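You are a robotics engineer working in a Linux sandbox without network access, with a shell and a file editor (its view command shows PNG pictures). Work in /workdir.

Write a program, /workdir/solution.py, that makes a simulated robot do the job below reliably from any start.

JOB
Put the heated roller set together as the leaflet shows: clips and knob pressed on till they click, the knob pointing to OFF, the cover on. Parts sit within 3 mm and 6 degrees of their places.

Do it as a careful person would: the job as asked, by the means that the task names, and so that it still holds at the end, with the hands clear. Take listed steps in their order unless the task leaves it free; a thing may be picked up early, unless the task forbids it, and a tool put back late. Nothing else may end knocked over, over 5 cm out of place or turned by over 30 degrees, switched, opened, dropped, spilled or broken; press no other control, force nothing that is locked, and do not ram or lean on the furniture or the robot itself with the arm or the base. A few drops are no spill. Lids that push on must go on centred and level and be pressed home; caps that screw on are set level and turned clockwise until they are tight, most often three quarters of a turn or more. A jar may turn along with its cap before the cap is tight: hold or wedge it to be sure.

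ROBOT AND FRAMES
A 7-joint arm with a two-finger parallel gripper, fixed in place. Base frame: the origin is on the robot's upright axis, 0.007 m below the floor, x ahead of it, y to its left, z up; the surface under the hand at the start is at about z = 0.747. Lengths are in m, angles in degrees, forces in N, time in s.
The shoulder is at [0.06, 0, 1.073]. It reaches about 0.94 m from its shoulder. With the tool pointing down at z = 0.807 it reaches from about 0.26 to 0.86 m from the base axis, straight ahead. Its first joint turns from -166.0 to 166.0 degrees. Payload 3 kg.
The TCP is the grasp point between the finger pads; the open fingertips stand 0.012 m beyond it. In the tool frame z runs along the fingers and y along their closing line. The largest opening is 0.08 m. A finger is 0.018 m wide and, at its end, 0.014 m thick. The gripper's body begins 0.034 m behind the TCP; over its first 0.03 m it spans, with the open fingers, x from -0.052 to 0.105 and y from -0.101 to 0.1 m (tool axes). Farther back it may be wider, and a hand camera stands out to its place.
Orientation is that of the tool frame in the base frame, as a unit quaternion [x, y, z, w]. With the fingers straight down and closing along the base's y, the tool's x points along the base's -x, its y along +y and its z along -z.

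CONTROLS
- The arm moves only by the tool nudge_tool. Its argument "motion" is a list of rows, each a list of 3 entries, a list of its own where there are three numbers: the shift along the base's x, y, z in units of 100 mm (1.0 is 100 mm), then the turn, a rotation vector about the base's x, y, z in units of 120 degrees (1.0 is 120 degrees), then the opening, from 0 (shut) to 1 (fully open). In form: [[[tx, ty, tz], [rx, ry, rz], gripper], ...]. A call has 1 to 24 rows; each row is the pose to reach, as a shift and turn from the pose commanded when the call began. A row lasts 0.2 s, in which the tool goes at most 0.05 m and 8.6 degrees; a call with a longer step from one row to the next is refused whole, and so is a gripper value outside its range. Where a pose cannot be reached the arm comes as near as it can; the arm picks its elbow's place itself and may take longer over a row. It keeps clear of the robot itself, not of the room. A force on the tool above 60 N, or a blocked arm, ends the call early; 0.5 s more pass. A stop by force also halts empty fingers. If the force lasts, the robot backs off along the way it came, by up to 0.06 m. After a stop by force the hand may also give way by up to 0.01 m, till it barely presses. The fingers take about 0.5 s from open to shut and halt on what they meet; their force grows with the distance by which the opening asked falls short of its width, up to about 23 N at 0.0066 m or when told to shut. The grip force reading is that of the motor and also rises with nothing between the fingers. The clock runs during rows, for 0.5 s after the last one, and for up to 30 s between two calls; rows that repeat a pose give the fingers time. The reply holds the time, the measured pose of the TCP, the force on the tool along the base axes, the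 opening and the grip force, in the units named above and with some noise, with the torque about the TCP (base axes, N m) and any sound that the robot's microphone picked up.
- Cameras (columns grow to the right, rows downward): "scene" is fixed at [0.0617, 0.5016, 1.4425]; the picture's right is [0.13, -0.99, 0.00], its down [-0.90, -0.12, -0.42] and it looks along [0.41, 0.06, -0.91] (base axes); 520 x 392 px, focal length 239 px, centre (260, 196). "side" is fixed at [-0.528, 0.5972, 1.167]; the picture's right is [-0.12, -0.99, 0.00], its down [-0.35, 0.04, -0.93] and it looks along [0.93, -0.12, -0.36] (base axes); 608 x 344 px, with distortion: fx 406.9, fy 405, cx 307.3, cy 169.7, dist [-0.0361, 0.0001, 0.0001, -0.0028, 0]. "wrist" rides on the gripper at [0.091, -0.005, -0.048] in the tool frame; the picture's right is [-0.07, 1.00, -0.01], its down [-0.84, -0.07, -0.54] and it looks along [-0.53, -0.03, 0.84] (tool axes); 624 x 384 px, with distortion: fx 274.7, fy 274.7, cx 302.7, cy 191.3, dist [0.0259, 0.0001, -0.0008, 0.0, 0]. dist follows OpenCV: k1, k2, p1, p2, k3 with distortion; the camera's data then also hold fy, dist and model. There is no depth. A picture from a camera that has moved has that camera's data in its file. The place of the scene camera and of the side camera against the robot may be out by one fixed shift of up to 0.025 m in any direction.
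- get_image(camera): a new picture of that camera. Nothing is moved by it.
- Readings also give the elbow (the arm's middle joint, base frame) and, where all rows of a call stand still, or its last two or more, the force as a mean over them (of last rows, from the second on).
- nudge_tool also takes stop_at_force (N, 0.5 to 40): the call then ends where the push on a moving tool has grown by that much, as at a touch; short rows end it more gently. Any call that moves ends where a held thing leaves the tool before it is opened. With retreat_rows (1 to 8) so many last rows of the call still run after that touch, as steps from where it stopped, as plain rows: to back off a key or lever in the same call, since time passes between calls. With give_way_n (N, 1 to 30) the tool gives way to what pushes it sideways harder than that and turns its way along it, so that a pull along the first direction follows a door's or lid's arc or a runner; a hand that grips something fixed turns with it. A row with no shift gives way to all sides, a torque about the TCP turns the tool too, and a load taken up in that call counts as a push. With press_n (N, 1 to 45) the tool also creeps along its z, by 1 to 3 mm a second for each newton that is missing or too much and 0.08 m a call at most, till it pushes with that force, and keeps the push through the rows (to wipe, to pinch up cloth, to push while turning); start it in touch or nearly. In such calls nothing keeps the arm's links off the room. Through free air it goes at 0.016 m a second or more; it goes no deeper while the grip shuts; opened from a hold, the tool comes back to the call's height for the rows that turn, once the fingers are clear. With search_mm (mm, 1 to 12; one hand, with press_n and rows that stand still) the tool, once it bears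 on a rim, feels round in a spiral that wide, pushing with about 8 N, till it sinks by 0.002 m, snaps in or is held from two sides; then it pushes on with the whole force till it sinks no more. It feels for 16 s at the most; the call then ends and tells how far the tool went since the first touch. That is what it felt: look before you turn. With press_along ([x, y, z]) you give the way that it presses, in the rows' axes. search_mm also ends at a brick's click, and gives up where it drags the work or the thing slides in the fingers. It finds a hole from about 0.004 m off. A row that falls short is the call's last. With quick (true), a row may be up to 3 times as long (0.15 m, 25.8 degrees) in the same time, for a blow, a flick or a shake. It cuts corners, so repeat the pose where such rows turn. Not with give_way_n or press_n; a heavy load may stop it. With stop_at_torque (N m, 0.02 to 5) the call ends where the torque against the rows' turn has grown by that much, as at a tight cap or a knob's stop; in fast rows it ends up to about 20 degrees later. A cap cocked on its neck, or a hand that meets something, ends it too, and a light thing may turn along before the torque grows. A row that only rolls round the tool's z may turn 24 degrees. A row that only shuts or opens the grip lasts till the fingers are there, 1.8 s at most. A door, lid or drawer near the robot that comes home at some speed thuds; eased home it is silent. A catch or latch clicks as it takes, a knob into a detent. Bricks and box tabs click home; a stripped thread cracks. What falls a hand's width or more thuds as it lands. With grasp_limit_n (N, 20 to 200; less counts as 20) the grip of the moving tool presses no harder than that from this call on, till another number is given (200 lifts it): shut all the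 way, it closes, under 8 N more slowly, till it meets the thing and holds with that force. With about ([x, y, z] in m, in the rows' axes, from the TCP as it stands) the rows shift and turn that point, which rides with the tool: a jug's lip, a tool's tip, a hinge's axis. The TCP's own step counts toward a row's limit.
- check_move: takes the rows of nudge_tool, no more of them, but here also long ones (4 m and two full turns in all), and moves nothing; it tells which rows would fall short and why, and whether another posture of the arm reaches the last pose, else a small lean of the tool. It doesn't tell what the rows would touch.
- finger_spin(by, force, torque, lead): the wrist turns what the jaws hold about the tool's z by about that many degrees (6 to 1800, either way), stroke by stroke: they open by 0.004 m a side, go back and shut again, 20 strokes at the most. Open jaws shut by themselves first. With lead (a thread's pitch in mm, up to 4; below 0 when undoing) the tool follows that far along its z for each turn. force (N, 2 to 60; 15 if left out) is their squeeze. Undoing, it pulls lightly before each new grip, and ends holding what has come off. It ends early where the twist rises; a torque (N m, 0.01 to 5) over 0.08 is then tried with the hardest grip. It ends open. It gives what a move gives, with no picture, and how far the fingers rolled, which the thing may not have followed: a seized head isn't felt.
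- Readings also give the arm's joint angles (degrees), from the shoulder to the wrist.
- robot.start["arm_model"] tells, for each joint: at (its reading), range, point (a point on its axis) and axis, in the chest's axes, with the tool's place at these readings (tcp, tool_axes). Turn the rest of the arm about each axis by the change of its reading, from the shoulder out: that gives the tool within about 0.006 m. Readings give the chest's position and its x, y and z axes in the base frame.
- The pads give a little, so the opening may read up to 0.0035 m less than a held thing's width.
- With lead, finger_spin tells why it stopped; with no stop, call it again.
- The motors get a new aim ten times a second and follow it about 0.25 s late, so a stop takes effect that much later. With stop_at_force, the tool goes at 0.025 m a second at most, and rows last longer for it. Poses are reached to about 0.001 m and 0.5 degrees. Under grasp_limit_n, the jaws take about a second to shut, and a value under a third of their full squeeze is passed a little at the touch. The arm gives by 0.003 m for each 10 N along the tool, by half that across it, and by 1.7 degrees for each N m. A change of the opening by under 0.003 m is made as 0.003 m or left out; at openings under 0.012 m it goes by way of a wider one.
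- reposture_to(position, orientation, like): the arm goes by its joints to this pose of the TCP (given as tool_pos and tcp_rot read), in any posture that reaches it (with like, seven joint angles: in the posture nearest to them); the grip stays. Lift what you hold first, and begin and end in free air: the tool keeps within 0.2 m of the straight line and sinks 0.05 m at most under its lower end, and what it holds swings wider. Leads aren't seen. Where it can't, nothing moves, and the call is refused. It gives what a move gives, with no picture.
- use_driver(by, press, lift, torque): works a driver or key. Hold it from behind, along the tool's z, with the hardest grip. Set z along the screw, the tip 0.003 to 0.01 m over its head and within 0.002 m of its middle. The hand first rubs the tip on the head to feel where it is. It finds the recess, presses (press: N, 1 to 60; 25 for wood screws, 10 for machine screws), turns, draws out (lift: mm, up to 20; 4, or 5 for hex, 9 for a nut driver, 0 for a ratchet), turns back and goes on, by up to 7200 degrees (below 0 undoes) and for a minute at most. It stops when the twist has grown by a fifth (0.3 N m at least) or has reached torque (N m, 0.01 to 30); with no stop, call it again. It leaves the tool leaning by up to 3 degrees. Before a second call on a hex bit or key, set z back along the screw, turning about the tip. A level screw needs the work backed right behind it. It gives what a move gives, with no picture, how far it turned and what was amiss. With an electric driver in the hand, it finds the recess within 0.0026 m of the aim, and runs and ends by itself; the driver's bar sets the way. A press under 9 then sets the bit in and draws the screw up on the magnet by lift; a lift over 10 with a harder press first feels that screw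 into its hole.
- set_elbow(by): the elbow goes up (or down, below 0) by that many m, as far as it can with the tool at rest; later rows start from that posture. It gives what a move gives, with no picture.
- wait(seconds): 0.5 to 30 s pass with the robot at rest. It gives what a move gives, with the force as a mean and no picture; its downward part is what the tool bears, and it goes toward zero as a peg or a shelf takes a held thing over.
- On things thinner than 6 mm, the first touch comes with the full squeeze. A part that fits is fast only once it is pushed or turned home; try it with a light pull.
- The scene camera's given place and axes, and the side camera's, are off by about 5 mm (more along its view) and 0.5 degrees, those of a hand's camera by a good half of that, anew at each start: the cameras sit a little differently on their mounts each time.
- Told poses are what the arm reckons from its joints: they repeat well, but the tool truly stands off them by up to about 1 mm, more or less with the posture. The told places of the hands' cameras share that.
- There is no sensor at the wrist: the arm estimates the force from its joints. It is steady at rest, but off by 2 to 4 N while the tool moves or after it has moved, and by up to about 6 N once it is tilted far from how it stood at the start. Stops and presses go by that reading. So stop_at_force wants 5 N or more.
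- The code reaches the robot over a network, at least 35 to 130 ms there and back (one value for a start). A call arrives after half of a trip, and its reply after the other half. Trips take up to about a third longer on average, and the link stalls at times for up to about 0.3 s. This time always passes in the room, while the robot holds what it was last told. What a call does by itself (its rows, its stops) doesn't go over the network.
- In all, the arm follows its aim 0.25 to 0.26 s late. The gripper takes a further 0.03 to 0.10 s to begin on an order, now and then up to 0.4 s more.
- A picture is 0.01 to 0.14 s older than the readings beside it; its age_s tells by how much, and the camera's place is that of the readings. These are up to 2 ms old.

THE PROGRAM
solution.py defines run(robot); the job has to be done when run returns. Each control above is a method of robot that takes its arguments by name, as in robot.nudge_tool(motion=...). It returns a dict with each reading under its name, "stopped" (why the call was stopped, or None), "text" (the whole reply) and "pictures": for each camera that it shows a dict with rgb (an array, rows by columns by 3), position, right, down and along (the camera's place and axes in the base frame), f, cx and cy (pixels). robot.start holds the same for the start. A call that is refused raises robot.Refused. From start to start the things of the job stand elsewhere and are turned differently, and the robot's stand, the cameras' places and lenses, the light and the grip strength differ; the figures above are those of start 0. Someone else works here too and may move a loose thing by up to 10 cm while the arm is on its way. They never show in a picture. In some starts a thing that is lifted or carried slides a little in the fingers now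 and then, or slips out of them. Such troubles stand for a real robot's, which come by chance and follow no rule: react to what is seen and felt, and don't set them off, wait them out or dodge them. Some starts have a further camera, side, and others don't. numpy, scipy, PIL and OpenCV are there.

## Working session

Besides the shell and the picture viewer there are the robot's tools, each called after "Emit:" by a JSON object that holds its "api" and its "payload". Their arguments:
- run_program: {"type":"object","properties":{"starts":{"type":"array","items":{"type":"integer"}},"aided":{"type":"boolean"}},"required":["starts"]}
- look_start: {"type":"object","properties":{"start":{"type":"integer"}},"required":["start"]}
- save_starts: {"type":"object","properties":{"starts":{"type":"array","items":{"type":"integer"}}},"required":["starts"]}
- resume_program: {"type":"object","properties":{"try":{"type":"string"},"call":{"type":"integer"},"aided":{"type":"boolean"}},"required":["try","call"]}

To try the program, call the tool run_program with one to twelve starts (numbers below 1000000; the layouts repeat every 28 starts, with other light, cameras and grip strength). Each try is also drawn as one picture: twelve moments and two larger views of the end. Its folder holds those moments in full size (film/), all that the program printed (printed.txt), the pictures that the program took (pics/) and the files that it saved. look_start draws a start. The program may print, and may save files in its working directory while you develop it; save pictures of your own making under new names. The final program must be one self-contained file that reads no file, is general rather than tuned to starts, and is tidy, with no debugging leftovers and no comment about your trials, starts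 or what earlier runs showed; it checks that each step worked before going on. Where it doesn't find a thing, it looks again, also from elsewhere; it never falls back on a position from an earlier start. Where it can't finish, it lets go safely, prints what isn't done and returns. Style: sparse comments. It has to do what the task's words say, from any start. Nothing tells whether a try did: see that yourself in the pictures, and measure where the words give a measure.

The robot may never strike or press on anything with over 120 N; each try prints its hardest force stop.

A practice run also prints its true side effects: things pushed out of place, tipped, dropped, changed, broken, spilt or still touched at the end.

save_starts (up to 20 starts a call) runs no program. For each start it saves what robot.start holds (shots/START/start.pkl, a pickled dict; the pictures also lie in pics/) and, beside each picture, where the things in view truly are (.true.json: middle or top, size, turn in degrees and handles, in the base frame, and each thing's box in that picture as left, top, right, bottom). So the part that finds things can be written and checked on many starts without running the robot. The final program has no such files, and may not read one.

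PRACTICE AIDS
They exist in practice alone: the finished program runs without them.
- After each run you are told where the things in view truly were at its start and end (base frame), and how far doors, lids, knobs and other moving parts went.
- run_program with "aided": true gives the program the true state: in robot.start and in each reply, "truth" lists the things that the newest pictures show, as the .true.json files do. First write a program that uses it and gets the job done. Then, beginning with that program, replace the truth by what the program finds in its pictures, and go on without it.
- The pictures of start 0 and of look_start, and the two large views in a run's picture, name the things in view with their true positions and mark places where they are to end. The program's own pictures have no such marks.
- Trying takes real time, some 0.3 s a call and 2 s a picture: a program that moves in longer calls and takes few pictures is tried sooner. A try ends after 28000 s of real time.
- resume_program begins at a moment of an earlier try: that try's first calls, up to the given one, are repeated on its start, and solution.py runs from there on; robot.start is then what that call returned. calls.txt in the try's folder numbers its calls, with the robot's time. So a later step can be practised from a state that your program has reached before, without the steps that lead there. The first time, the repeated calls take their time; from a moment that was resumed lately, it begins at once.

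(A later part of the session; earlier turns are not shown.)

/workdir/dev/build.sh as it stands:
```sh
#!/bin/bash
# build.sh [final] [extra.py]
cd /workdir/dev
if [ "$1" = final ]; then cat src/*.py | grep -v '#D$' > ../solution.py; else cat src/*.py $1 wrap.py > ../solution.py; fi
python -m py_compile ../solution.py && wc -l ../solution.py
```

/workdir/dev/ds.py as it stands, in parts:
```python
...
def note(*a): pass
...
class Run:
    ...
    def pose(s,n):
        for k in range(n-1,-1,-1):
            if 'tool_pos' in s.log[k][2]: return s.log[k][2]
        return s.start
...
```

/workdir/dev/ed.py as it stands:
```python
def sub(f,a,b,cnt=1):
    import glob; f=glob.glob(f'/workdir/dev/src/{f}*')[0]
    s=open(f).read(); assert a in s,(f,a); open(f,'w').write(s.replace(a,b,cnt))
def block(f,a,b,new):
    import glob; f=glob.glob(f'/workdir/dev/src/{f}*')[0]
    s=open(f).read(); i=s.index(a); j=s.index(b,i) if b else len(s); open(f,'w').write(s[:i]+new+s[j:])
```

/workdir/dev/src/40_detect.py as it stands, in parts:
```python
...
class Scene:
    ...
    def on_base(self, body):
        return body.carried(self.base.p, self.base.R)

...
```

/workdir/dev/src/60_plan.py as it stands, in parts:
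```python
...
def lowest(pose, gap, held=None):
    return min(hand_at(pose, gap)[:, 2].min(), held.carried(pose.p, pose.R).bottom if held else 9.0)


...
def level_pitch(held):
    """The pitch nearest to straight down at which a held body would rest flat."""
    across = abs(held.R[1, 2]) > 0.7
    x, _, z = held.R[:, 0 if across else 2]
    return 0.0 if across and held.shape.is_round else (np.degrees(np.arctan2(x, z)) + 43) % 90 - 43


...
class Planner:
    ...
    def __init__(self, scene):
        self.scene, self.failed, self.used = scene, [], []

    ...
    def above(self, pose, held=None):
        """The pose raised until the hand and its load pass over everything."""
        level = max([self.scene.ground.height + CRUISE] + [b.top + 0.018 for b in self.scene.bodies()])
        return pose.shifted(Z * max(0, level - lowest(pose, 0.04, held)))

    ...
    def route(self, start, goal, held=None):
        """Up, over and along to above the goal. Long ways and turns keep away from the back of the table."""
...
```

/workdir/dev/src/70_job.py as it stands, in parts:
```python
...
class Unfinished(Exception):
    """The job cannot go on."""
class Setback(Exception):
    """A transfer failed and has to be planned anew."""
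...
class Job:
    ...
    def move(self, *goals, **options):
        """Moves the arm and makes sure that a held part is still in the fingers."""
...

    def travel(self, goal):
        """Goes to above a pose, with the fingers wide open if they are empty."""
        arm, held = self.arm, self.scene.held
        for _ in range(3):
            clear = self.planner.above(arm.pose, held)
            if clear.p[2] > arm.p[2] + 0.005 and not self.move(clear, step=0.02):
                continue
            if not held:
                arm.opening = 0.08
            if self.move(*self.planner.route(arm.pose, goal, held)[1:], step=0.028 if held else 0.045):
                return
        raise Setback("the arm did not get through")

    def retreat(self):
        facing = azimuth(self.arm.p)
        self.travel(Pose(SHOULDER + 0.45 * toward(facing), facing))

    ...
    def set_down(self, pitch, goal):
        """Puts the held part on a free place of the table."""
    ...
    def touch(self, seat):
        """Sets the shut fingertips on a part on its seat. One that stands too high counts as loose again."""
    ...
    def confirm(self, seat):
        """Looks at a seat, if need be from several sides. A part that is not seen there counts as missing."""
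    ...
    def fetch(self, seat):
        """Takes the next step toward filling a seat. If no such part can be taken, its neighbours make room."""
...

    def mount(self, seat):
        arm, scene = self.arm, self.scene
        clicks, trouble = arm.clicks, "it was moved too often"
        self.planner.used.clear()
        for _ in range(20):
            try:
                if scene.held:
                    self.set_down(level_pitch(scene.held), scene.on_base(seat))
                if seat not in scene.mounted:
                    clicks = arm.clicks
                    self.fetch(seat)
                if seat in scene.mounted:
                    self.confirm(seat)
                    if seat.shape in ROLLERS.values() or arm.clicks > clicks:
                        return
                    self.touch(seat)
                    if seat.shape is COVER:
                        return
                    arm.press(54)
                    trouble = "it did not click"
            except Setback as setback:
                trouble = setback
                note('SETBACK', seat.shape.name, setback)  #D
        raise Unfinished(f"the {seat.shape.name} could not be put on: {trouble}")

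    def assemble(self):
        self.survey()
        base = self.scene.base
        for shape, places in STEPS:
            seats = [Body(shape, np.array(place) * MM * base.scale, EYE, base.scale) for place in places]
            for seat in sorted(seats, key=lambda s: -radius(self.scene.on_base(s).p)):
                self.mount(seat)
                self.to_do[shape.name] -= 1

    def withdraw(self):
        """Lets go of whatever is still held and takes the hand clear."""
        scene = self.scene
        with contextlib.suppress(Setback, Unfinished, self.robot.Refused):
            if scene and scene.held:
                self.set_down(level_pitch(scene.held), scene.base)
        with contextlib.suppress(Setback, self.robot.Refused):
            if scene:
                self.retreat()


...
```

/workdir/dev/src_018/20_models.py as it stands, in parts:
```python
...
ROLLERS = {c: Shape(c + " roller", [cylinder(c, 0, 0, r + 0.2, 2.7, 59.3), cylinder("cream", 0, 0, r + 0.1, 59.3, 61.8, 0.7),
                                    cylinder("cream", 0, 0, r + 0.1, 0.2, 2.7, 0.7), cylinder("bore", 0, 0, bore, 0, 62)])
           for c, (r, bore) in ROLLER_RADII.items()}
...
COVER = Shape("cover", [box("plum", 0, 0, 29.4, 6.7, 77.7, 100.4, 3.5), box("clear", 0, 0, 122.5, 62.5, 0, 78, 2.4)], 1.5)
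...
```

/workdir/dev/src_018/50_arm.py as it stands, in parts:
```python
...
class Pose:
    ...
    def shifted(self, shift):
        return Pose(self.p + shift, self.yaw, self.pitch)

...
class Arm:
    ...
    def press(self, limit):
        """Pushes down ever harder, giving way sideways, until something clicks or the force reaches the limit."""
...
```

```bash
cd /workdir/dev; cat src/10_geom.py src/20_models.py src/30_vision.py
```

```text
"""Assembles the heated roller set: rollers, clips, knob and cover, in the leaflet's order.

Every part is a small solid model that is fitted to the edges in the wrist camera's
pictures. The same models keep the hand clear of the things around it.
"""
import collections
import contextlib
import functools
import itertools

import cv2
import numpy as np
from scipy.spatial.transform import Rotation

MM = 0.001
EYE = np.eye(3)
X, Y, Z = EYE
CUBE = np.array(list(itertools.product((-1, 0, 1), repeat=3)))
SHOULDER = np.array([0.06, 0.0, 1.073])


# ---------------------------------------------------------------- geometry

def first(pair):
    return pair[0]


def norm(v):
    return np.linalg.norm(v, axis=-1)


def unit(v):
    return v / (norm(v)[..., None] + 1e-12)


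def dot(a, b):
    return np.sum(a * b, axis=-1)


def turn(rotvec):
    """The matrix of a rotation vector given in degrees."""
    return cv2.Rodrigues(np.radians(np.asarray(rotvec, float)))[0]


def rotvec(matrix):
    return Rotation.from_matrix(matrix).as_rotvec(degrees=True)


def swing(a, b):
    """The shortest rotation that takes direction a to direction b."""
    axis = np.cross(a, b)
    return turn(unit(axis) * np.degrees(np.arctan2(norm(axis), a @ b)))


def wrap(angle):
    return (angle + 180.0) % 360.0 - 180.0


def heading(v):
    return np.degrees(np.arctan2(v[1], v[0]))


def toward(angle):
    return np.array([np.cos(np.radians(angle)), np.sin(np.radians(angle)), 0.0])


def azimuth(p):
    return heading(p - SHOULDER)


def radius(p):
    return norm((p - SHOULDER)[..., :2])


def at_height(p, z):
    return np.array([p[0], p[1], z])


def spread(limit, step):
    n = int(round(limit / step))
    return np.arange(-n, n + 1) * step


class Solid:
    """A box, or a cylinder along z, with rounded edges. Measures are given in mm."""

    def __init__(self, colour, centre, half, bevel, is_round):
        self.colour, self.is_round = colour, is_round
        self.centre, self.half, self.bevel = np.array(centre) * MM, np.array(half) * MM, bevel * MM

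    def distance(self, points):
        q = np.abs(points - self.centre)
        if self.is_round:
            q = np.stack([np.hypot(q[:, 0], q[:, 1]), q[:, 2]], 1) - self.half[1:]
        else:
            q = q - self.half
        return norm(np.maximum(q, 0)) + np.minimum(q.max(1), 0)

    def hit(self, origin, rays):
        o = origin - self.centre
        rays = rays + 1e-12
        a, b = (-self.half - o) / rays, (self.half - o) / rays
        near, far = np.minimum(a, b).max(1), np.maximum(a, b).min(1)
        if self.is_round:
            flat = dot(rays[:, :2], rays[:, :2])
            mid = -(rays[:, :2] @ o[:2]) / flat
            room = mid ** 2 - (o[:2] @ o[:2] - self.half[0] ** 2) / flat
            chord = np.where(room > 0, np.sqrt(np.abs(room)), -1.0)
            near, far = np.maximum(near, mid - chord), np.minimum(far, mid + chord)
        return np.where((near < far) & (near > 0), near, np.inf)

    def edges(self, spacing):
        """Rows of: a point on the core of an edge, and the normals of the two faces that meet there."""
        core, rows = self.half - self.bevel, []
        if self.is_round:
            count = max(12, int(2 * np.pi * self.half[0] / spacing))
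            for k, end in itertools.product(range(count), (Z, -Z)):
                out = toward(360 * k / count)
                rows.append((self.centre + (out + end) * core, out, end))
            return rows
        for axis, sa, sb in itertools.product(range(3), (1, -1), (1, -1)):
            a, b = sa * EYE[axis - 1], sb * EYE[axis - 2]
            count = int(2 * core[axis] / spacing + 0.37)
            for k in range(count):
                along = EYE[axis] * ((2 * k + 1) / count - 1)
                rows.append((self.centre + (a + b + along) * core, a, b))
        return rows

    def flanks(self, eye, spacing):
        """Points and normals of the two lines along which a cylinder's side is seen edge on."""
        to_eye = (eye - self.centre) * [1, 1, 0]
        count = int(2 * (self.half[2] - self.bevel) / spacing + 0.37)
        if not self.is_round or count == 0 or norm(to_eye) < 1.5 * self.half[0]:
            return np.zeros((0, 3)), np.zeros((0, 3))
        open_by = np.degrees(np.arccos(self.half[0] / norm(to_eye)))
        normals = np.repeat([toward(heading(to_eye) + s * open_by) for s in (1, -1)], count, 0)
        heights = np.tile((2 * np.arange(count) + 1) / count - 1, 2) * (self.half[2] - self.bevel)
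        return self.centre + normals * self.half[0] + heights[:, None] * Z, normals


def box(colour, x, y, half_x, half_y, bottom, top, bevel=0.0):
    return Solid(colour, (x, y, (bottom + top) / 2), (half_x, half_y, (top - bottom) / 2), bevel, False)


def cylinder(colour, x, y, r, bottom, top, bevel=0.0):
    return Solid(colour, (x, y, (bottom + top) / 2), (r, r, (top - bottom) / 2), bevel, True)


def bounds(solids):
    return np.min([s.centre - s.half for s in solids], 0), np.max([s.centre + s.half for s in solids], 0)


class Shape:
    """Solids around an origin in the middle of the underside. Colours in `faint` give no edges."""

    def __init__(self, name, solids, spacing=2.0, faint=()):
        self.name, self.solids, self.spacing = name, solids, spacing * MM
        self.colour, self.is_round = solids[0].colour, solids[0].is_round
        self.low, self.high = bounds(solids)
        low, high = bounds([s for s in solids if s.colour == self.colour])
        self.spot, self.spot_radius = (low + high) / 2, norm(high - low) / 2
        self.drawn = [k for k, s in enumerate(solids) if s.colour not in faint]
        rows = [(k, row) for k in self.drawn for row in solids[k].edges(self.spacing * (1 + (solids[k].colour == "clear")))]
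        self.owner = np.array([k for k, _ in rows], int)
        self.rows = np.array([row for _, row in rows]).reshape(-1, 3, 3)
        self.bevel = np.array([solids[k].bevel for k in self.owner])

    def outline(self, eye):
        """Silhouette points, the same without rounding, outward normals, tangents and their solids."""
        core, a, b = self.rows.transpose(1, 0, 2)
        sharp = core + (a + b) * self.bevel[:, None]
        keep = (dot(a, sharp - eye) < 0) != (dot(b, sharp - eye) < 0)
        core, a, b, sharp = core[keep], a[keep], b[keep], sharp[keep]
        tangent = np.cross(a, b)
        normal = unit(np.cross(tangent, sharp - eye))
        normal *= np.sign(dot(normal, a + b))[:, None]
        pieces = [(core + normal * self.bevel[keep, None], sharp, normal, tangent, self.owner[keep])]
        for k in self.drawn:
            p, n = self.solids[k].flanks(eye, self.spacing)
            pieces.append((p, p, n, np.tile(Z, (len(p), 1)), np.full(len(p), k)))
        return [np.concatenate(column) for column in zip(*pieces)]


class Body:
    """A shape with a pose and a scale."""

    def __init__(self, shape, p, R=EYE, scale=1.0):
        self.shape, self.p, self.R, self.scale = shape, np.asarray(p, float), R, scale

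    def world(self, points):
        return self.p + self.scale * np.asarray(points) @ self.R.T

    def local(self, points):
        return (points - self.p) @ self.R / self.scale

    def carried(self, p, R):
        """This body, given in the frame (p, R), in the frame outside."""
        return Body(self.shape, p + R @ self.p, R @ self.R, self.scale)

    def within(self, p, R):
        return Body(self.shape, (self.p - p) @ R, R.T @ self.R, self.scale)

    def moved(self, shift, R=EYE, about=None):
        about = self.middle if about is None else about
        return Body(self.shape, about + shift + R @ (self.p - about), R @ self.R, self.scale)

    def distance(self, points):
        local = self.local(points)
        return self.scale * np.min([s.distance(local) for s in self.shape.solids], 0)

    @property
    def middle(self):
        return self.world((self.shape.low + self.shape.high) / 2)

    @property
    def spot(self):
        """The middle of its main colour."""
        return self.world(self.shape.spot)

    @property
    def size(self):
        return (self.shape.high - self.shape.low) * self.scale

    def extent(self, direction):
        """How far it reaches from its middle in a direction."""
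        half = np.abs(direction @ self.R) * self.size / 2
        return np.hypot(*half[:2]) + half[2] if self.shape.is_round else half.sum()

    @property
    def bottom(self):
        return self.middle[2] - self.extent(Z)

    @property
    def top(self):
        return self.middle[2] + self.extent(Z)

    @property
    def tilt(self):
        return np.degrees(np.arccos(np.clip(self.R[2, 2], -1, 1)))

    @property
    def spins(self):
        """Whether a turn about the vertical leaves its form as it is."""
        return self.shape.is_round and bool(abs(self.R[2, 2]) > 0.9)


def trace(bodies, origin, rays):
    """For each ray the distance to the first hit, the index of the body and the colour there."""
    depth, which = np.full(len(rays), np.inf), np.full(len(rays), -1)
    colour = np.full(len(rays), "", "U8")
    for k, body in enumerate(bodies):
        near = np.flatnonzero(norm(np.cross(rays, body.middle - origin)) < norm(body.size) / 2)
        o, local = body.local(origin), rays[near] @ body.R
        for solid in body.shape.solids if len(near) else ():
            t = solid.hit(o, local) * body.scale
            first = t < depth[near]
            depth[near[first]], which[near[first]], colour[near[first]] = t[first], k, solid.colour
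    return depth, which, colour



# ---------------------------------------------------------------- the parts, in mm at scale 1

TINTS = {"plum": (0.35, -1, 0.4), "pink": (0.8, -1, 0.2), "blue": (-0.25, -0.03, 0.28), "yellow": (0.5, 0.5, -1),
         "teal": (-0.22, 0.24, -0.02), "cream": (-0.4, 0.4, 0.5), "red": (1, -1, 0), "bore": (-0.1, -0.1, -0.1)}
ROLLER_RADII = {"pink": (19.0, 13.0), "blue": (15.5, 10.0), "yellow": (12.5, 7.0)}
POSTS = ([(c, 58 * k - 87, 54) for k, c in enumerate(("pink", "blue", "pink", "pink"))]
         + [(c, 47 * k - 94, -2) for k, c in enumerate(("yellow", "blue", "yellow", "blue", "yellow"))])
BAYS = [(44 * k - 96, -68) for k in range(4)]
SHAFT = (96, -66)
BODY_TOP, DECK_TOP, RAIL_TOP, COLLAR_TOP, SHAFT_TOP, POST_TOP = 31.1, 38.2, 44.4, 32.7, 42.7, 79.0

BASE = Shape("base", [box("plum", 0, 0, 129.7, 93.7, 0, BODY_TOP, 7), box("plum", 0, 26, 118, 57.5, 20, 37.5, 0.8),
                      box("grey", 0, 26, 114, 54, 37.5, DECK_TOP), box("cream", -30, -68.1, 88.3, 3, BODY_TOP, RAIL_TOP, 0.5),
                      cylinder("cream", *SHAFT, 7.9, BODY_TOP, COLLAR_TOP, 0.3),
                      cylinder("steel", *SHAFT, 3.6, COLLAR_TOP, SHAFT_TOP, 0.2)]
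             + [box("cream", 44 * k - 118, -68.1, 4.5, 8, BODY_TOP, 39.5, 1.6) for k in range(5)]
             + [cylinder("steel", x, y, ROLLER_RADII[c][1] - 0.6, 30, POST_TOP, 1.8) for c, x, y in POSTS], 3.1)
POST = Shape("post", [cylinder("steel", 0, 0, 6.4, 0, POST_TOP - DECK_TOP)])
ROLLERS = {c: Shape(c + " roller", [cylinder(c, 0, 0, r + 0.2, 2.7, 59.3), cylinder("cream", 0, 0, r + 0.1, 59.3, 61.8, 0.7),
                                    cylinder("cream", 0, 0, r + 0.1, 0.2, 2.7, 0.7), cylinder("bore", 0, 0, bore, 0, 62)])
           for c, (r, bore) in ROLLER_RADII.items()}
CLIP = Shape("clip", [box("teal", 0, 0, 16.4, 10.6, 14.7, 19.6, 1.8)]
             + [box("teal", 0, 8.7 * s, 10.8, 1.8, 18.6, 33.9, 1.5) for s in (1, -1)]
             + [box("teal", 7.22 * k, 7.4 * s, 2, 3.1, 0, 15.7, 1.4) for s in (1, -1) for k in range(-2, 3)], 1.2)
KNOB = Shape("knob", [cylinder("cream", 0, 0, 14, 0, 16, 1), cylinder("red", 0, 0, 5, 16, 16.05)], 1.5, faint=("red",))
COVER = Shape("cover", [box("plum", 0, 0, 29.4, 6.7, 77.7, 100.4, 3.5), box("clear", 0, 0, 122.5, 62.5, 0, 78, 2.4)], 1.5)
PARTS = {COVER: 1, CLIP: 4, **{shape: 3 for shape in ROLLERS.values()}, KNOB: 1}


def hand_solids(gap):
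    """The hand in the tool frame: fingertips, fingers, body, rear box, stalk and camera."""
    y = gap / 2 / MM
    return ([box("hand", 0, s * (y + 7), 9, 7, -7, 12) for s in (1, -1)]
            + [box("hand", 0, s * (y + 16), 10.5, 10.5, -36, -7) for s in (1, -1)]
            + [box("hand", 0, 0, 20, 101, -60, -35), box("hand", 0, 0, 30, 104, -104, -60),
               box("hand", -37, 0, 15, 19, -92, -46), box("hand", 55, 0, 25, 8, -100, -68),
               box("hand", 92, 0, 19, 21, -90, -42)])


# ---------------------------------------------------------------- pictures

def sample(image, uv, nearest=False):
    uv = np.asarray(uv, np.float32)
    flat = uv.reshape(-1, 2)
    padded = np.resize(flat, (len(flat) // 1024 + 1, 1024, 2))
    out = cv2.remap(image, padded, None, cv2.INTER_NEAREST if nearest else cv2.INTER_LINEAR)
    return out.reshape((-1,) + image.shape[2:])[:len(flat)].reshape(uv.shape[:-1] + image.shape[2:])


class View:
    """A picture with its camera. A wrist picture also knows the tool's pose and what the hand hides."""

    def __init__(self, picture, tool=None, gap=0.0):
        self.rgb = np.asarray(picture["rgb"], np.float32)
        self.told = (np.array(picture["position"], float), Rotation.from_matrix(
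            np.array([picture[k] for k in ("right", "down", "along")], float).T).as_matrix())
        self.eye, self.axes = self.told
        self.focal = np.array([picture["f"], picture.get("fy", picture["f"])])
        self.centre = np.array([picture["cx"], picture["cy"]]) - 0.5
        self.dist = np.array(picture.get("dist", np.zeros(5)), float)
        self.tool = tool
        self.clear = np.zeros(self.rgb.shape[:2], np.float32)
        self.clear[3:-3, 3:-3] = 1
        for solid in hand_solids(gap)[:5] if tool else ():
            corners = solid.centre + (solid.half + 0.0025) * CUBE
            points = self.project(tool[0] + corners @ tool[1].T)
            cv2.fillConvexPoly(self.clear, cv2.convexHull(points.astype(np.int32)), 0)
        soft = cv2.GaussianBlur(self.rgb, (0, 0), 0.7)
        self.logs = np.log(soft + 14)
        logs = self.logs - 0.65 * self.logs.mean(2, keepdims=True)
        gx, gy = (cv2.Sobel(logs, cv2.CV_32F, k, 1 - k, scale=1 / 8) for k in (1, 0))
        self.tensor = np.dstack([dot(gx, gx), dot(gx, gy), dot(gy, gy)])

    def remount(self, mount):
        """Applies the camera's mounting error: a shift and a rotation vector in the tool frame."""
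        self.eye = self.told[0] + self.tool[1] @ mount[:3]
        self.axes = turn(self.tool[1] @ mount[3:]) @ self.told[1]

    def project(self, points):
        q = (points - self.eye.astype(points.dtype)) @ self.axes.astype(points.dtype)
        x, y = (q[..., k] / np.maximum(q[..., 2], 0.005) for k in (0, 1))
        k1, k2, p1, p2, k3 = self.dist.tolist()
        r = np.minimum(x * x + y * y, 2.6)
        gain = 1 + r * (k1 + r * (k2 + r * k3)) + 2 * (p1 * np.clip(y, -2, 2) + p2 * np.clip(x, -2, 2))
        return np.stack([x * gain + p2 * r, y * gain + p1 * r], -1) * self.focal + self.centre

    def shows(self, points):
        return sample(self.clear, self.project(points)) > 0.99

    def tint(self, colour):
        """A picture that is bright where the colour prevails."""
        return self.logs @ np.array(TINTS[colour], np.float32)

    def contrast(self, uv, normal):
        """The strength of an edge across `normal` at these pixels."""
        t = sample(self.tensor, uv)
        nx, ny = normal[..., 0], normal[..., 1]
        across = np.maximum(t[..., 0] * nx * nx + 2 * t[..., 1] * nx * ny + t[..., 2] * ny * ny, 0)
        return across ** 1.5 / (t[..., 0] + t[..., 2] + 1e-9)


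def opaque(bodies):
    return [b for b in bodies if b.shape is not COVER]


class Outline:
    """The edges of a body that a view should show, given the other bodies. From near, clear walls give none."""

    def __init__(self, view, body, others=()):
        local, sharp, normal, tangent, owner = body.shape.outline(body.local(view.eye))
        points, sharp, normal = body.world(local), body.world(sharp), normal @ body.R.T
        colour = np.array([s.colour for s in body.shape.solids])[owner]
        distance = norm(points - view.eye)
        pixel = normal * distance[:, None] / view.focal[0]
        bodies = [body] + opaque(others)
        _, which, inside = trace(bodies, view.eye, unit(points - 0.8 * pixel - view.eye))
        depth, _, outside = trace(bodies, view.eye, unit(sharp + 1.5 * pixel - view.eye))
        keep = (which == 0) & (inside == colour) & (outside != colour) & (depth > distance - 0.012)
        crisp = (colour != "clear") | (norm(body.spot - view.eye) > 0.2)
        self.whole = max(1, np.sum(crisp & (keep | (which > 0))))
        keep &= crisp & view.shows(points)
        self.view, self.local, self.points = view, local[keep], points[keep]
        self.usual = np.where(colour[keep] == "clear", 0.012, 0.03)
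        self.uv = view.project(self.points)
        along = view.project(self.points + 1e-4 * tangent[keep] @ body.R.T) - self.uv
        self.normal = unit(along[:, ::-1] * [1, -1])
        self.normal *= np.sign(dot(self.normal, view.project((points + pixel)[keep]) - self.uv))[:, None]

    def match(self, reach):
        """The nearest strong edge across each sample, within `reach` pixels, and its weight."""
        steps = spread(reach + 2, 0.25)
        line = self.uv[:, None] + steps[:, None] * self.normal[:, None]
        sideways = self.normal[:, None, ::-1] * [1, -1]
        strength = sum(self.view.contrast(line + k * sideways, self.normal[:, None]) for k in (-1, 0, 1)) / 3
        peak = (strength >= np.roll(strength, 1, 1)) & (strength > np.roll(strength, -1, 1)) & (np.abs(steps) <= reach)
        evidence = peak * strength / (strength + self.usual[:, None])
        best = np.argmax(evidence * np.exp(-0.4 * (steps / reach) ** 2), 1)
        rgb = sum(sample(self.view.rgb, line + k * sideways) for k in (-1, 0, 1))
        rgb -= 0.5 * rgb.mean(2, keepdims=True)
        slope = norm(np.roll(rgb, 2, 1) - np.roll(rgb, -2, 1))[:, 2:-2] ** 2 + 1e-6
        offset = steps[best]
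        for _ in range(3):
            pull = slope * np.exp(-0.5 * (steps[2:-2] - offset[:, None]) ** 2)
            offset = pull @ steps[2:-2] / pull.sum(1)
        return offset, evidence[np.arange(len(best)), best]

    def equations(self, body, offset, weight, reach):
        """Robustly weighted misses in pixels, the points, and the misses' gradients by the points."""
        points = body.world(self.local)
        uv = self.view.project(points)
        miss = dot(uv - self.uv, self.normal) - offset
        slope = np.stack([dot(self.view.project(points + 1e-5 * e) - uv, self.normal) for e in EYE], 1) / 1e-5
        w = weight / np.sqrt(1 + (miss / (0.25 * reach)) ** 2)
        return w * miss, points, w[:, None] * slope

    def quality(self, *shifts):
        """The share of the visible edges that the picture confirms, at worst among those that a shift would move."""
        if len(self.uv) < 12:
            return 0.0
        offset, weight = self.match(2.0)
        confirmed = (np.abs(offset) < 1.2) & (weight > 0.3)
        moved = [dot(unit(self.view.project(self.points + MM * s) - self.uv), self.normal) ** 2 for s in shifts]
        return float(min(np.average(confirmed, weights=w) for w in moved or [None]))


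def twist_rows(slope, arm, frame):
    return np.hstack([slope @ frame, np.radians(np.cross(arm, slope) @ frame)])


def fit(views, body, others, shift, angle, frame=EYE, about=None, reaches=(4.0, 2.5, 2.0)):
    """Fits a body to the edges. `shift` and `angle` tell how far it may be off along the frame's axes."""
    about = body.middle if about is None else about
    sigma, x, start = np.concatenate([shift, angle]), np.zeros(6), body
    for reach in reaches:
        outlines = [o for o in (Outline(v, body, others) for v in views) if len(o.uv) >= 8]
        matches = [o.match(reach) for o in outlines]
        for _ in range(4):
            H, g = np.eye(6), x.copy()
            for outline, match in zip(outlines, matches):
                miss, points, slope = outline.equations(body, *match, reach)
                J = twist_rows(slope, points - about, frame) * sigma
                H, g = H + J.T @ J, g + J.T @ miss
            x = x - np.linalg.solve(H, g)
            body = start.moved(frame @ (x * sigma)[:3], turn(frame @ (x * sigma)[3:]), about)
    return body


def lattice(limit, step, a=X, b=Y):
    u = spread(limit, step)
    return (u[:, None, None] * a + u[None, :, None] * b).reshape(-1, 3)


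class Template:
    """Scores poses near a body's own by its edges and by the contrast of its most striking colour."""

    def __init__(self, view, body, others):
        marked = body.shape is KNOB and body.tilt < 45
        own = ["red"] if marked else [body.shape.colour] + ["cream"] * (body.shape in ROLLERS.values() and body.spins)
        self.view, self.body = view, body
        outline = Outline(view, body, others)
        few = slice(None, None, len(outline.uv) // 200 + 1)
        self.edges, self.normal = body.world(outline.local[few]), np.float32(outline.normal[few])
        self.usual = np.float32(outline.usual[few])
        centre, size = body.spot, 1.15 * body.shape.spot_radius
        side = unit(np.cross(centre - view.eye, view.axes[:, 1]))
        grid = lattice(size, size / 12, side, unit(np.cross(centre - view.eye, side)))
        rays = unit(centre + grid[norm(grid) <= size] - view.eye)
        depth, which, colour = trace([body] + opaque(others), view.eye, rays)
        depth = np.where(which == 0, depth, norm(centre - view.eye))
        used = which == 0 if marked else which <= 0
        self.points = (view.eye + rays * depth[:, None])[used]
        self.cues = [(view.tint(c), np.float32(colour[used] == c)) for c in own]

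    def scores(self, shifts, R):
        view, middle = self.view, self.body.middle

        def pixels(points):
            uv = view.project((middle + (points - middle) @ R.T).astype(np.float32) + np.float32(shifts)[:, None])
            return uv, sample(view.clear, uv, nearest=True)

        uv, seen = pixels(self.edges)
        strength = view.contrast(uv, self.normal)
        edges = np.sum(seen * strength / (strength + self.usual), 1) / (0.7 * seen.sum(1) + 0.3 * len(self.edges) + 1)
        uv, seen = pixels(self.points)
        w = seen / (seen.sum(1, keepdims=True) + 1e-6)
        likeness = []
        for tint, inside in self.cues:
            a, b = (x - dot(w, x)[:, None] for x in (sample(tint, uv), inside))
            likeness.append(dot(w * a, b) / np.sqrt((dot(w * a, a) + 0.0004) * (dot(w * b, b) + 0.01)))
        return edges + np.max(likeness, 0)

    def best(self, shifts, turns=(EYE,)):
        scores = np.array([self.scores(shifts, R) for R in turns])
        k, n = np.unravel_index(np.argmax(scores), scores.shape)
        return scores[k, n], self.body.moved(shifts[n], turns[k])


def home_in(view, body, others, shift, angle, depth=0.0, frame=EYE):
    """Searches in the frame's plane in ever finer steps, also along the line of sight if a depth is given."""
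    while True:
        along = [unit(body.middle - view.eye) * d for d in spread(depth, depth / 2)] if depth else [0 * Z]
        shifts = np.concatenate([lattice(shift, shift / 3, frame[:, 0], frame[:, 1]) + d for d in along])
        turns = [turn(frame[:, 2] * a) for a in spread(angle, angle / 3)] if angle else [EYE]
        score, body = Template(view, body, others).best(shifts, turns)
        if shift < 0.003:
            return score, body
        shift, angle, depth = 0.4 * shift, 0.4 * angle, 0.5 * depth


def calibrate(views, base):
    """Finds the base's pose and scale together with the camera's mounting error."""
    count = len(views)
    sigma = np.array([0.02] * 3 + [0.02, 0.02, 10, 0.04] + [0.003] * 3 + [0.4] * 3 + ([0.0002] * 3 + [0.02] * 3) * count)
    x, start = np.zeros(len(sigma)), base
    seen_as = [home_in(v, base, (), 0.018, 4, 0.02)[1] for v in views]
    seen_as = [fit([v], b, (), [0.006] * 3, [0.3, 0.3, 3], reaches=(6.0, 4.0, 3.0)) for v, b in zip(views, seen_as)]
    for reach in (3.0, 2.5, 2.0, 2.0):
        outlines = [Outline(v, b) for v, b in zip(views, seen_as)]
        matches = [o.match(reach) for o in outlines]
        for step in range(6):
            value = x * sigma
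            base = Body(BASE, start.p + value[:3], turn(value[3:6]) @ start.R, start.scale * (1 + value[6]))
            mount = value[7:13]
            H, g = np.eye(len(x)), x.copy()
            for k, (outline, match) in enumerate(zip(outlines, matches)):
                view, own = outline.view, slice(13 + 6 * k, 19 + 6 * k)
                view.remount(mount)
                seen_as[k] = base.moved(value[own][:3], turn(value[own][3:]), view.eye)
                miss, points, slope = outline.equations(seen_as[k], *match, reach if step else 40.0)
                J = np.zeros((len(miss), len(x)))
                J[:, :6], J[:, 6] = twist_rows(slope, points - base.p, EYE), dot(slope, points - base.p)
                J[:, 7:13] = -twist_rows(slope, points - view.eye, view.tool[1])
                J[:, own] = twist_rows(slope, points - view.eye, EYE)
                H, g = H + (J * sigma).T @ (J * sigma), g + (J * sigma).T @ miss
            x = x - np.linalg.solve(H, g)
    return base, mount, min(Outline(v, b).quality() for v, b in zip(views, seen_as))
```

```bash
cd /workdir/dev; cp -r src src_019pre; cat > /tmp/e.py <<'EOF'
from ed import *
block('70','    def travel(self, goal):','    def retreat(self):','''    def travel(self, goal):
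        """Goes to above a pose, with the fingers wide open if they are empty. After a bump it keeps higher."""
        arm, planner, held = self.arm, self.planner, self.scene.held
        for _ in range(3):
            clear = planner.above(arm.pose, held)
            if clear.p[2] < arm.p[2] + 0.005 or self.move(clear, step=0.02):
                if not held:
                    arm.opening = 0.08
                if self.move(*planner.route(arm.pose, goal, held)[1:], step=0.028 if held else 0.045):
                    return
            planner.bumps += bool(arm.stopped)
            if planner.bumps > 3:
                raise Unfinished("the arm keeps bumping into something")
        raise Setback("the arm did not get through")

''')
sub('60','self.scene, self.failed, self.used = scene, [], []','self.scene, self.failed, self.used, self.bumps = scene, [], [], 0')
sub('60','return pose.shifted(Z * max(0, level - lowest(pose, 0.04, held)))','return pose.shifted(Z * max(0, level + 0.03 * self.bumps - lowest(pose, 0.04, held)))')
block('70','    def mount(self, seat):','    def assemble(self):','''    def mount(self, seat):
        """Fills a seat, checks it and presses a clip or the knob until it clicks."""
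        arm, scene, planner = self.arm, self.scene, self.planner
        clicks, troubles = arm.clicks, ["it was moved too often"]
        planner.used, planner.bumps, self.doubt = [], 0, False
        for _ in range(20):
            try:
                if scene.held:
                    self.set_down(level_pitch(scene.held), scene.on_base(seat))
                if seat not in scene.mounted:
                    clicks = arm.clicks
                    self.fetch(seat)
                if seat in scene.mounted:
                    self.confirm(seat)
                    if seat.shape in ROLLERS.values() or arm.clicks > clicks:
                        return
                    self.touch(seat)
                    if seat.shape is COVER:
                        return
                    arm.press(54)
                    troubles.append("it did not click")
            except Setback as setback:
                troubles.append(str(setback))
                note('SETBACK', seat.shape.name, setback)  #D
            if troubles.count(troubles[-1]) > 7:
                break
        raise Unfinished(f"the {seat.shape.name} could not be put on: {troubles[-1]}")

''')
sub('70','with contextlib.suppress(Setback, self.robot.Refused):','with contextlib.suppress(Setback, Unfinished, self.robot.Refused):')
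EOF
PYTHONPATH=. python /tmp/e.py && ./build.sh; nproc; cat todd.py; cat todd2.py; cat tdet.py
```

```text
1724 ../solution.py
2
from ds import *
import ds,sys,time
from multiprocessing import Pool
C=pickle.load(open('odd.pkl','rb'))
def setup(k):
    name,P,w,t=C[k]; r=Run(name); sc=scene_at(r,P[-1]); c=np.array(t['centre']); shape=next(s for s in PARTS if w in s.name)
    sc.loose=[b for b in sc.loose if norm(b.middle-c)>.008 and not b.shape is shape is COVER]; sc.mounted=[b for b in sc.mounted if b.shape is not COVER]; n=sum(b.shape is shape for b in sc.loose)
    sc.missing=lambda f=():[shape] if sum(b.shape is shape for b in sc.loose+list(f))==n else []
    return r,sc,[r.view(p) for p in P],c,shape
def one(k):
    r,sc,V,c,shape=setup(k); N=[]; ds.note=lambda *a:N.append(a); t0=time.time(); sc.loose+=[b for b in sc.search(V) if norm(b.middle-c)<.1]; tb=not sc.missing(); sc.loose+=filter(None,[sc.missing() and sc.search_above(V,shape)])
    b=None if sc.missing() else sc.loose[-1]
    print(k,shape.name[:4],C[k][3]['tilt'],'->',tb and 'T%.2f'%N[0][2],b and (round(norm(b.middle-c)/MM),round(b.tilt)),' '.join('(%.0f %.2f %.2f %.0f)'%(norm(a[2]-c)/MM,a[3],a[4],norm(a[5].middle-c)/MM) for a in N if a[0]=='above'),round(time.time()-t0),flush=True)
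    return b and (b.p,b.R)
if __name__=='__main__':
    ks=[int(a) for a in sys.argv[1:]] or range(len(C)); res=dict(zip(ks,Pool(2).map(one,ks,1)))
    old=pickle.load(open('oddres.pkl','rb')) if os.path.exists('oddres.pkl') else {}
    pickle.dump({**old,**res},open('oddres.pkl','wb'))
from todd import *
res=pickle.load(open('oddres.pkl','rb'))
def two(k):
    r,sc,V,c,shape=setup(k)
    if not res[k]: return
    b=Body(shape,*res[k],sc.base.scale)
    if norm(b.middle-c)>.01: return
    sc.loose.append(b); pl=Planner(sc); P=pl.picks(b); place=dict(STEPS)[shape]
    seat=next(s for s in (Body(shape,np.array(p)*MM*b.scale,EYE,b.scale) for p in place) if all(norm(s.p-m.p)>.003 for m in sc.mounted))
    t=next(pl.transfers(b,sc.on_base(seat)),None) if P else None
    f=lambda o:'c%.0f p%.0f w%.0f o%.0f s%d dz%.0f'%(o.cost,o.pose.pitch,o.width/MM,o.opening/MM,o.skew,(o.pose.p-b.middle)[2]/MM)
    print(k,shape.name[:4],round(b.tilt),len(P),t and (f(t[0]),t[2]),'' if P else [x.shape.name for x in pl.blockers(b)],flush=True)
if __name__=='__main__': Pool(2).map(two,[int(a) for a in sys.argv[1:]] or range(len(C)),1)
from ds import *
import ds,time,sys
from multiprocessing import Pool
cal=pickle.load(open('cal.pkl','rb'))
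def one(job):
    if isinstance(job,int):
        s=job; V=data(s,['survey']); [v.remount(cal[s][3]) for v in V]; base=Body(BASE,*cal[s][:3]); T=[(t.shape.name,t.middle) for t in tbodies(s)]
    else:
        r=Run(job); V,C,base=survey_of(r); s=int(job.split('start')[1]); T=[(t.shape.name,t.middle) for t in tbodies(s%28)]
    t0=time.time(); N=[]; ds.note=lambda *a:N.append(a)
    sc=Scene(base,Ground(V,base)); sc.loose+=sc.search(V,False); m=len(sc.missing()); sc.ground.explain(sc.loose); sc.loose+=sc.search(V,True); out=[]
    for b in sc.loose:
        d=min(norm((c-b.middle)[:2]) for n,c in T if n==b.shape.name)
        if d>.004: out.append((b.shape.name,round(d*1e3)))
    lo={}
    for a in N: lo[a[1][:4]]=min(lo.get(a[1][:4],9),round(float(a[2]),2))
    print(job,m,[k.name for k in sc.missing()],out,list(lo.values()),round(time.time()-t0,1),flush=True)
if __name__=='__main__':
    Pool(2).map(one,(STARTS if '7' in sys.argv[1:] else [])+[os.path.basename(d) for a in sys.argv[1:] for d in sorted(glob.glob(f'/workdir/runs/{a}_*'))],1)
```

```bash
cd /workdir/dev; ls ../runs | grep -E '^01[3468]' | sed 's/_start/ /' | awk '{a[$1]=a[$1]" "$2"("$2%28")"} END{for(k in a) print k, a[k]}' | sort; timeout 570 python todd.py $(seq 0 29) 2>&1 | cut -c1-110
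```

```text
013  12(12) 16(16) 2(2) 20(20) 24(24) 8(8)
014  0(0) 1(1) 10(10) 11(11) 14(14) 15(15) 16(16) 4(4) 5(5) 6(6) 7(7) 9(9)
016  31(3) 36(8) 41(13) 45(17) 46(18) 47(19) 49(21) 50(22) 51(23) 53(25) 54(26) 55(27)
018  0(0) 1(1) 14(14) 45(17) 46(18) 47(19) 5(5) 53(25) 54(26) 55(27) 6(6) 9(9)
1 yell 0 -> False (1, 0) (1 1.03 0.00 1) 17
0 blue 0 -> False (1, 0) (2 1.23 0.00 1) 17
3 knob 90 -> False (1, 90) (14 1.19 0.00 1) 19
2 clip 114 -> False (1, 115) (4 1.09 0.00 1) 32
5 clip 90 -> T2.38 (0, 90)  2
4 pink 0 -> False (1, 0) (1 1.22 0.00 1) 22
6 knob 0 -> False (1, 0) (6 1.27 0.00 1) 25
7 clip 90 -> False (1, 90) (6 1.01 0.00 1) 40
9 clip 113 -> False (1, 115) (3 1.12 0.00 1) 35
10 pink 126 -> False (1, 53) (152 0.40 0.00 152) (14 1.24 0.00 1) 48
8 yell 91 -> False None (42 0.77 0.00 29) (4 1.23 0.00 31) (325 0.27 0.00 328) (122 0.34 0.00 102) (99 0.42 0.
11 blue 0 -> False (1, 0) (11 1.25 0.00 1) 24
12 yell 0 -> False (1, 0) (7 1.31 0.00 1) 24
14 clip 90 -> T2.59 (1, 90)  2
15 knob 0 -> False (2, 0) (1 1.17 0.00 2) 20
13 yell 0 -> False (1, 0) (6 1.23 0.00 1) 27
17 clip 90 -> T2.37 (1, 90)  2
18 knob 0 -> False (1, 0) (2 1.19 0.00 1) 20
16 clip 0 -> False (1, 0) (7 0.95 0.00 1) 45
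19 clip 90 -> False (0, 90) (8 1.27 0.00 0) 26
20 yell 90 -> False (0, 90) (9 1.16 0.00 0) 25
21 clip 90 -> False (1, 90) (5 1.29 0.00 1) 24
23 clip 90 -> T2.49 (1, 90)  1
22 knob 0 -> False (2, 0) (2 1.22 0.00 2) 28
24 knob 0 -> False (1, 0) (2 1.18 0.00 1) 21
25 clip 0 -> False (107, 91) (107 1.16 0.00 107) 41
27 knob 90 -> T1.89 (0, 90)  7
26 clip 54 -> False (1, 53) (3 1.06 0.00 1) 49
29 clip 91 -> False (167, 0) (6 0.85 0.00 6) (167 1.14 0.00 167) 73
28 knob 136 -> False None (117 0.09 0.00 123) (65 0.13 0.00 63) (120 0.45 0.00 120) (55 0.10 0.00 37) (27 0.64
```

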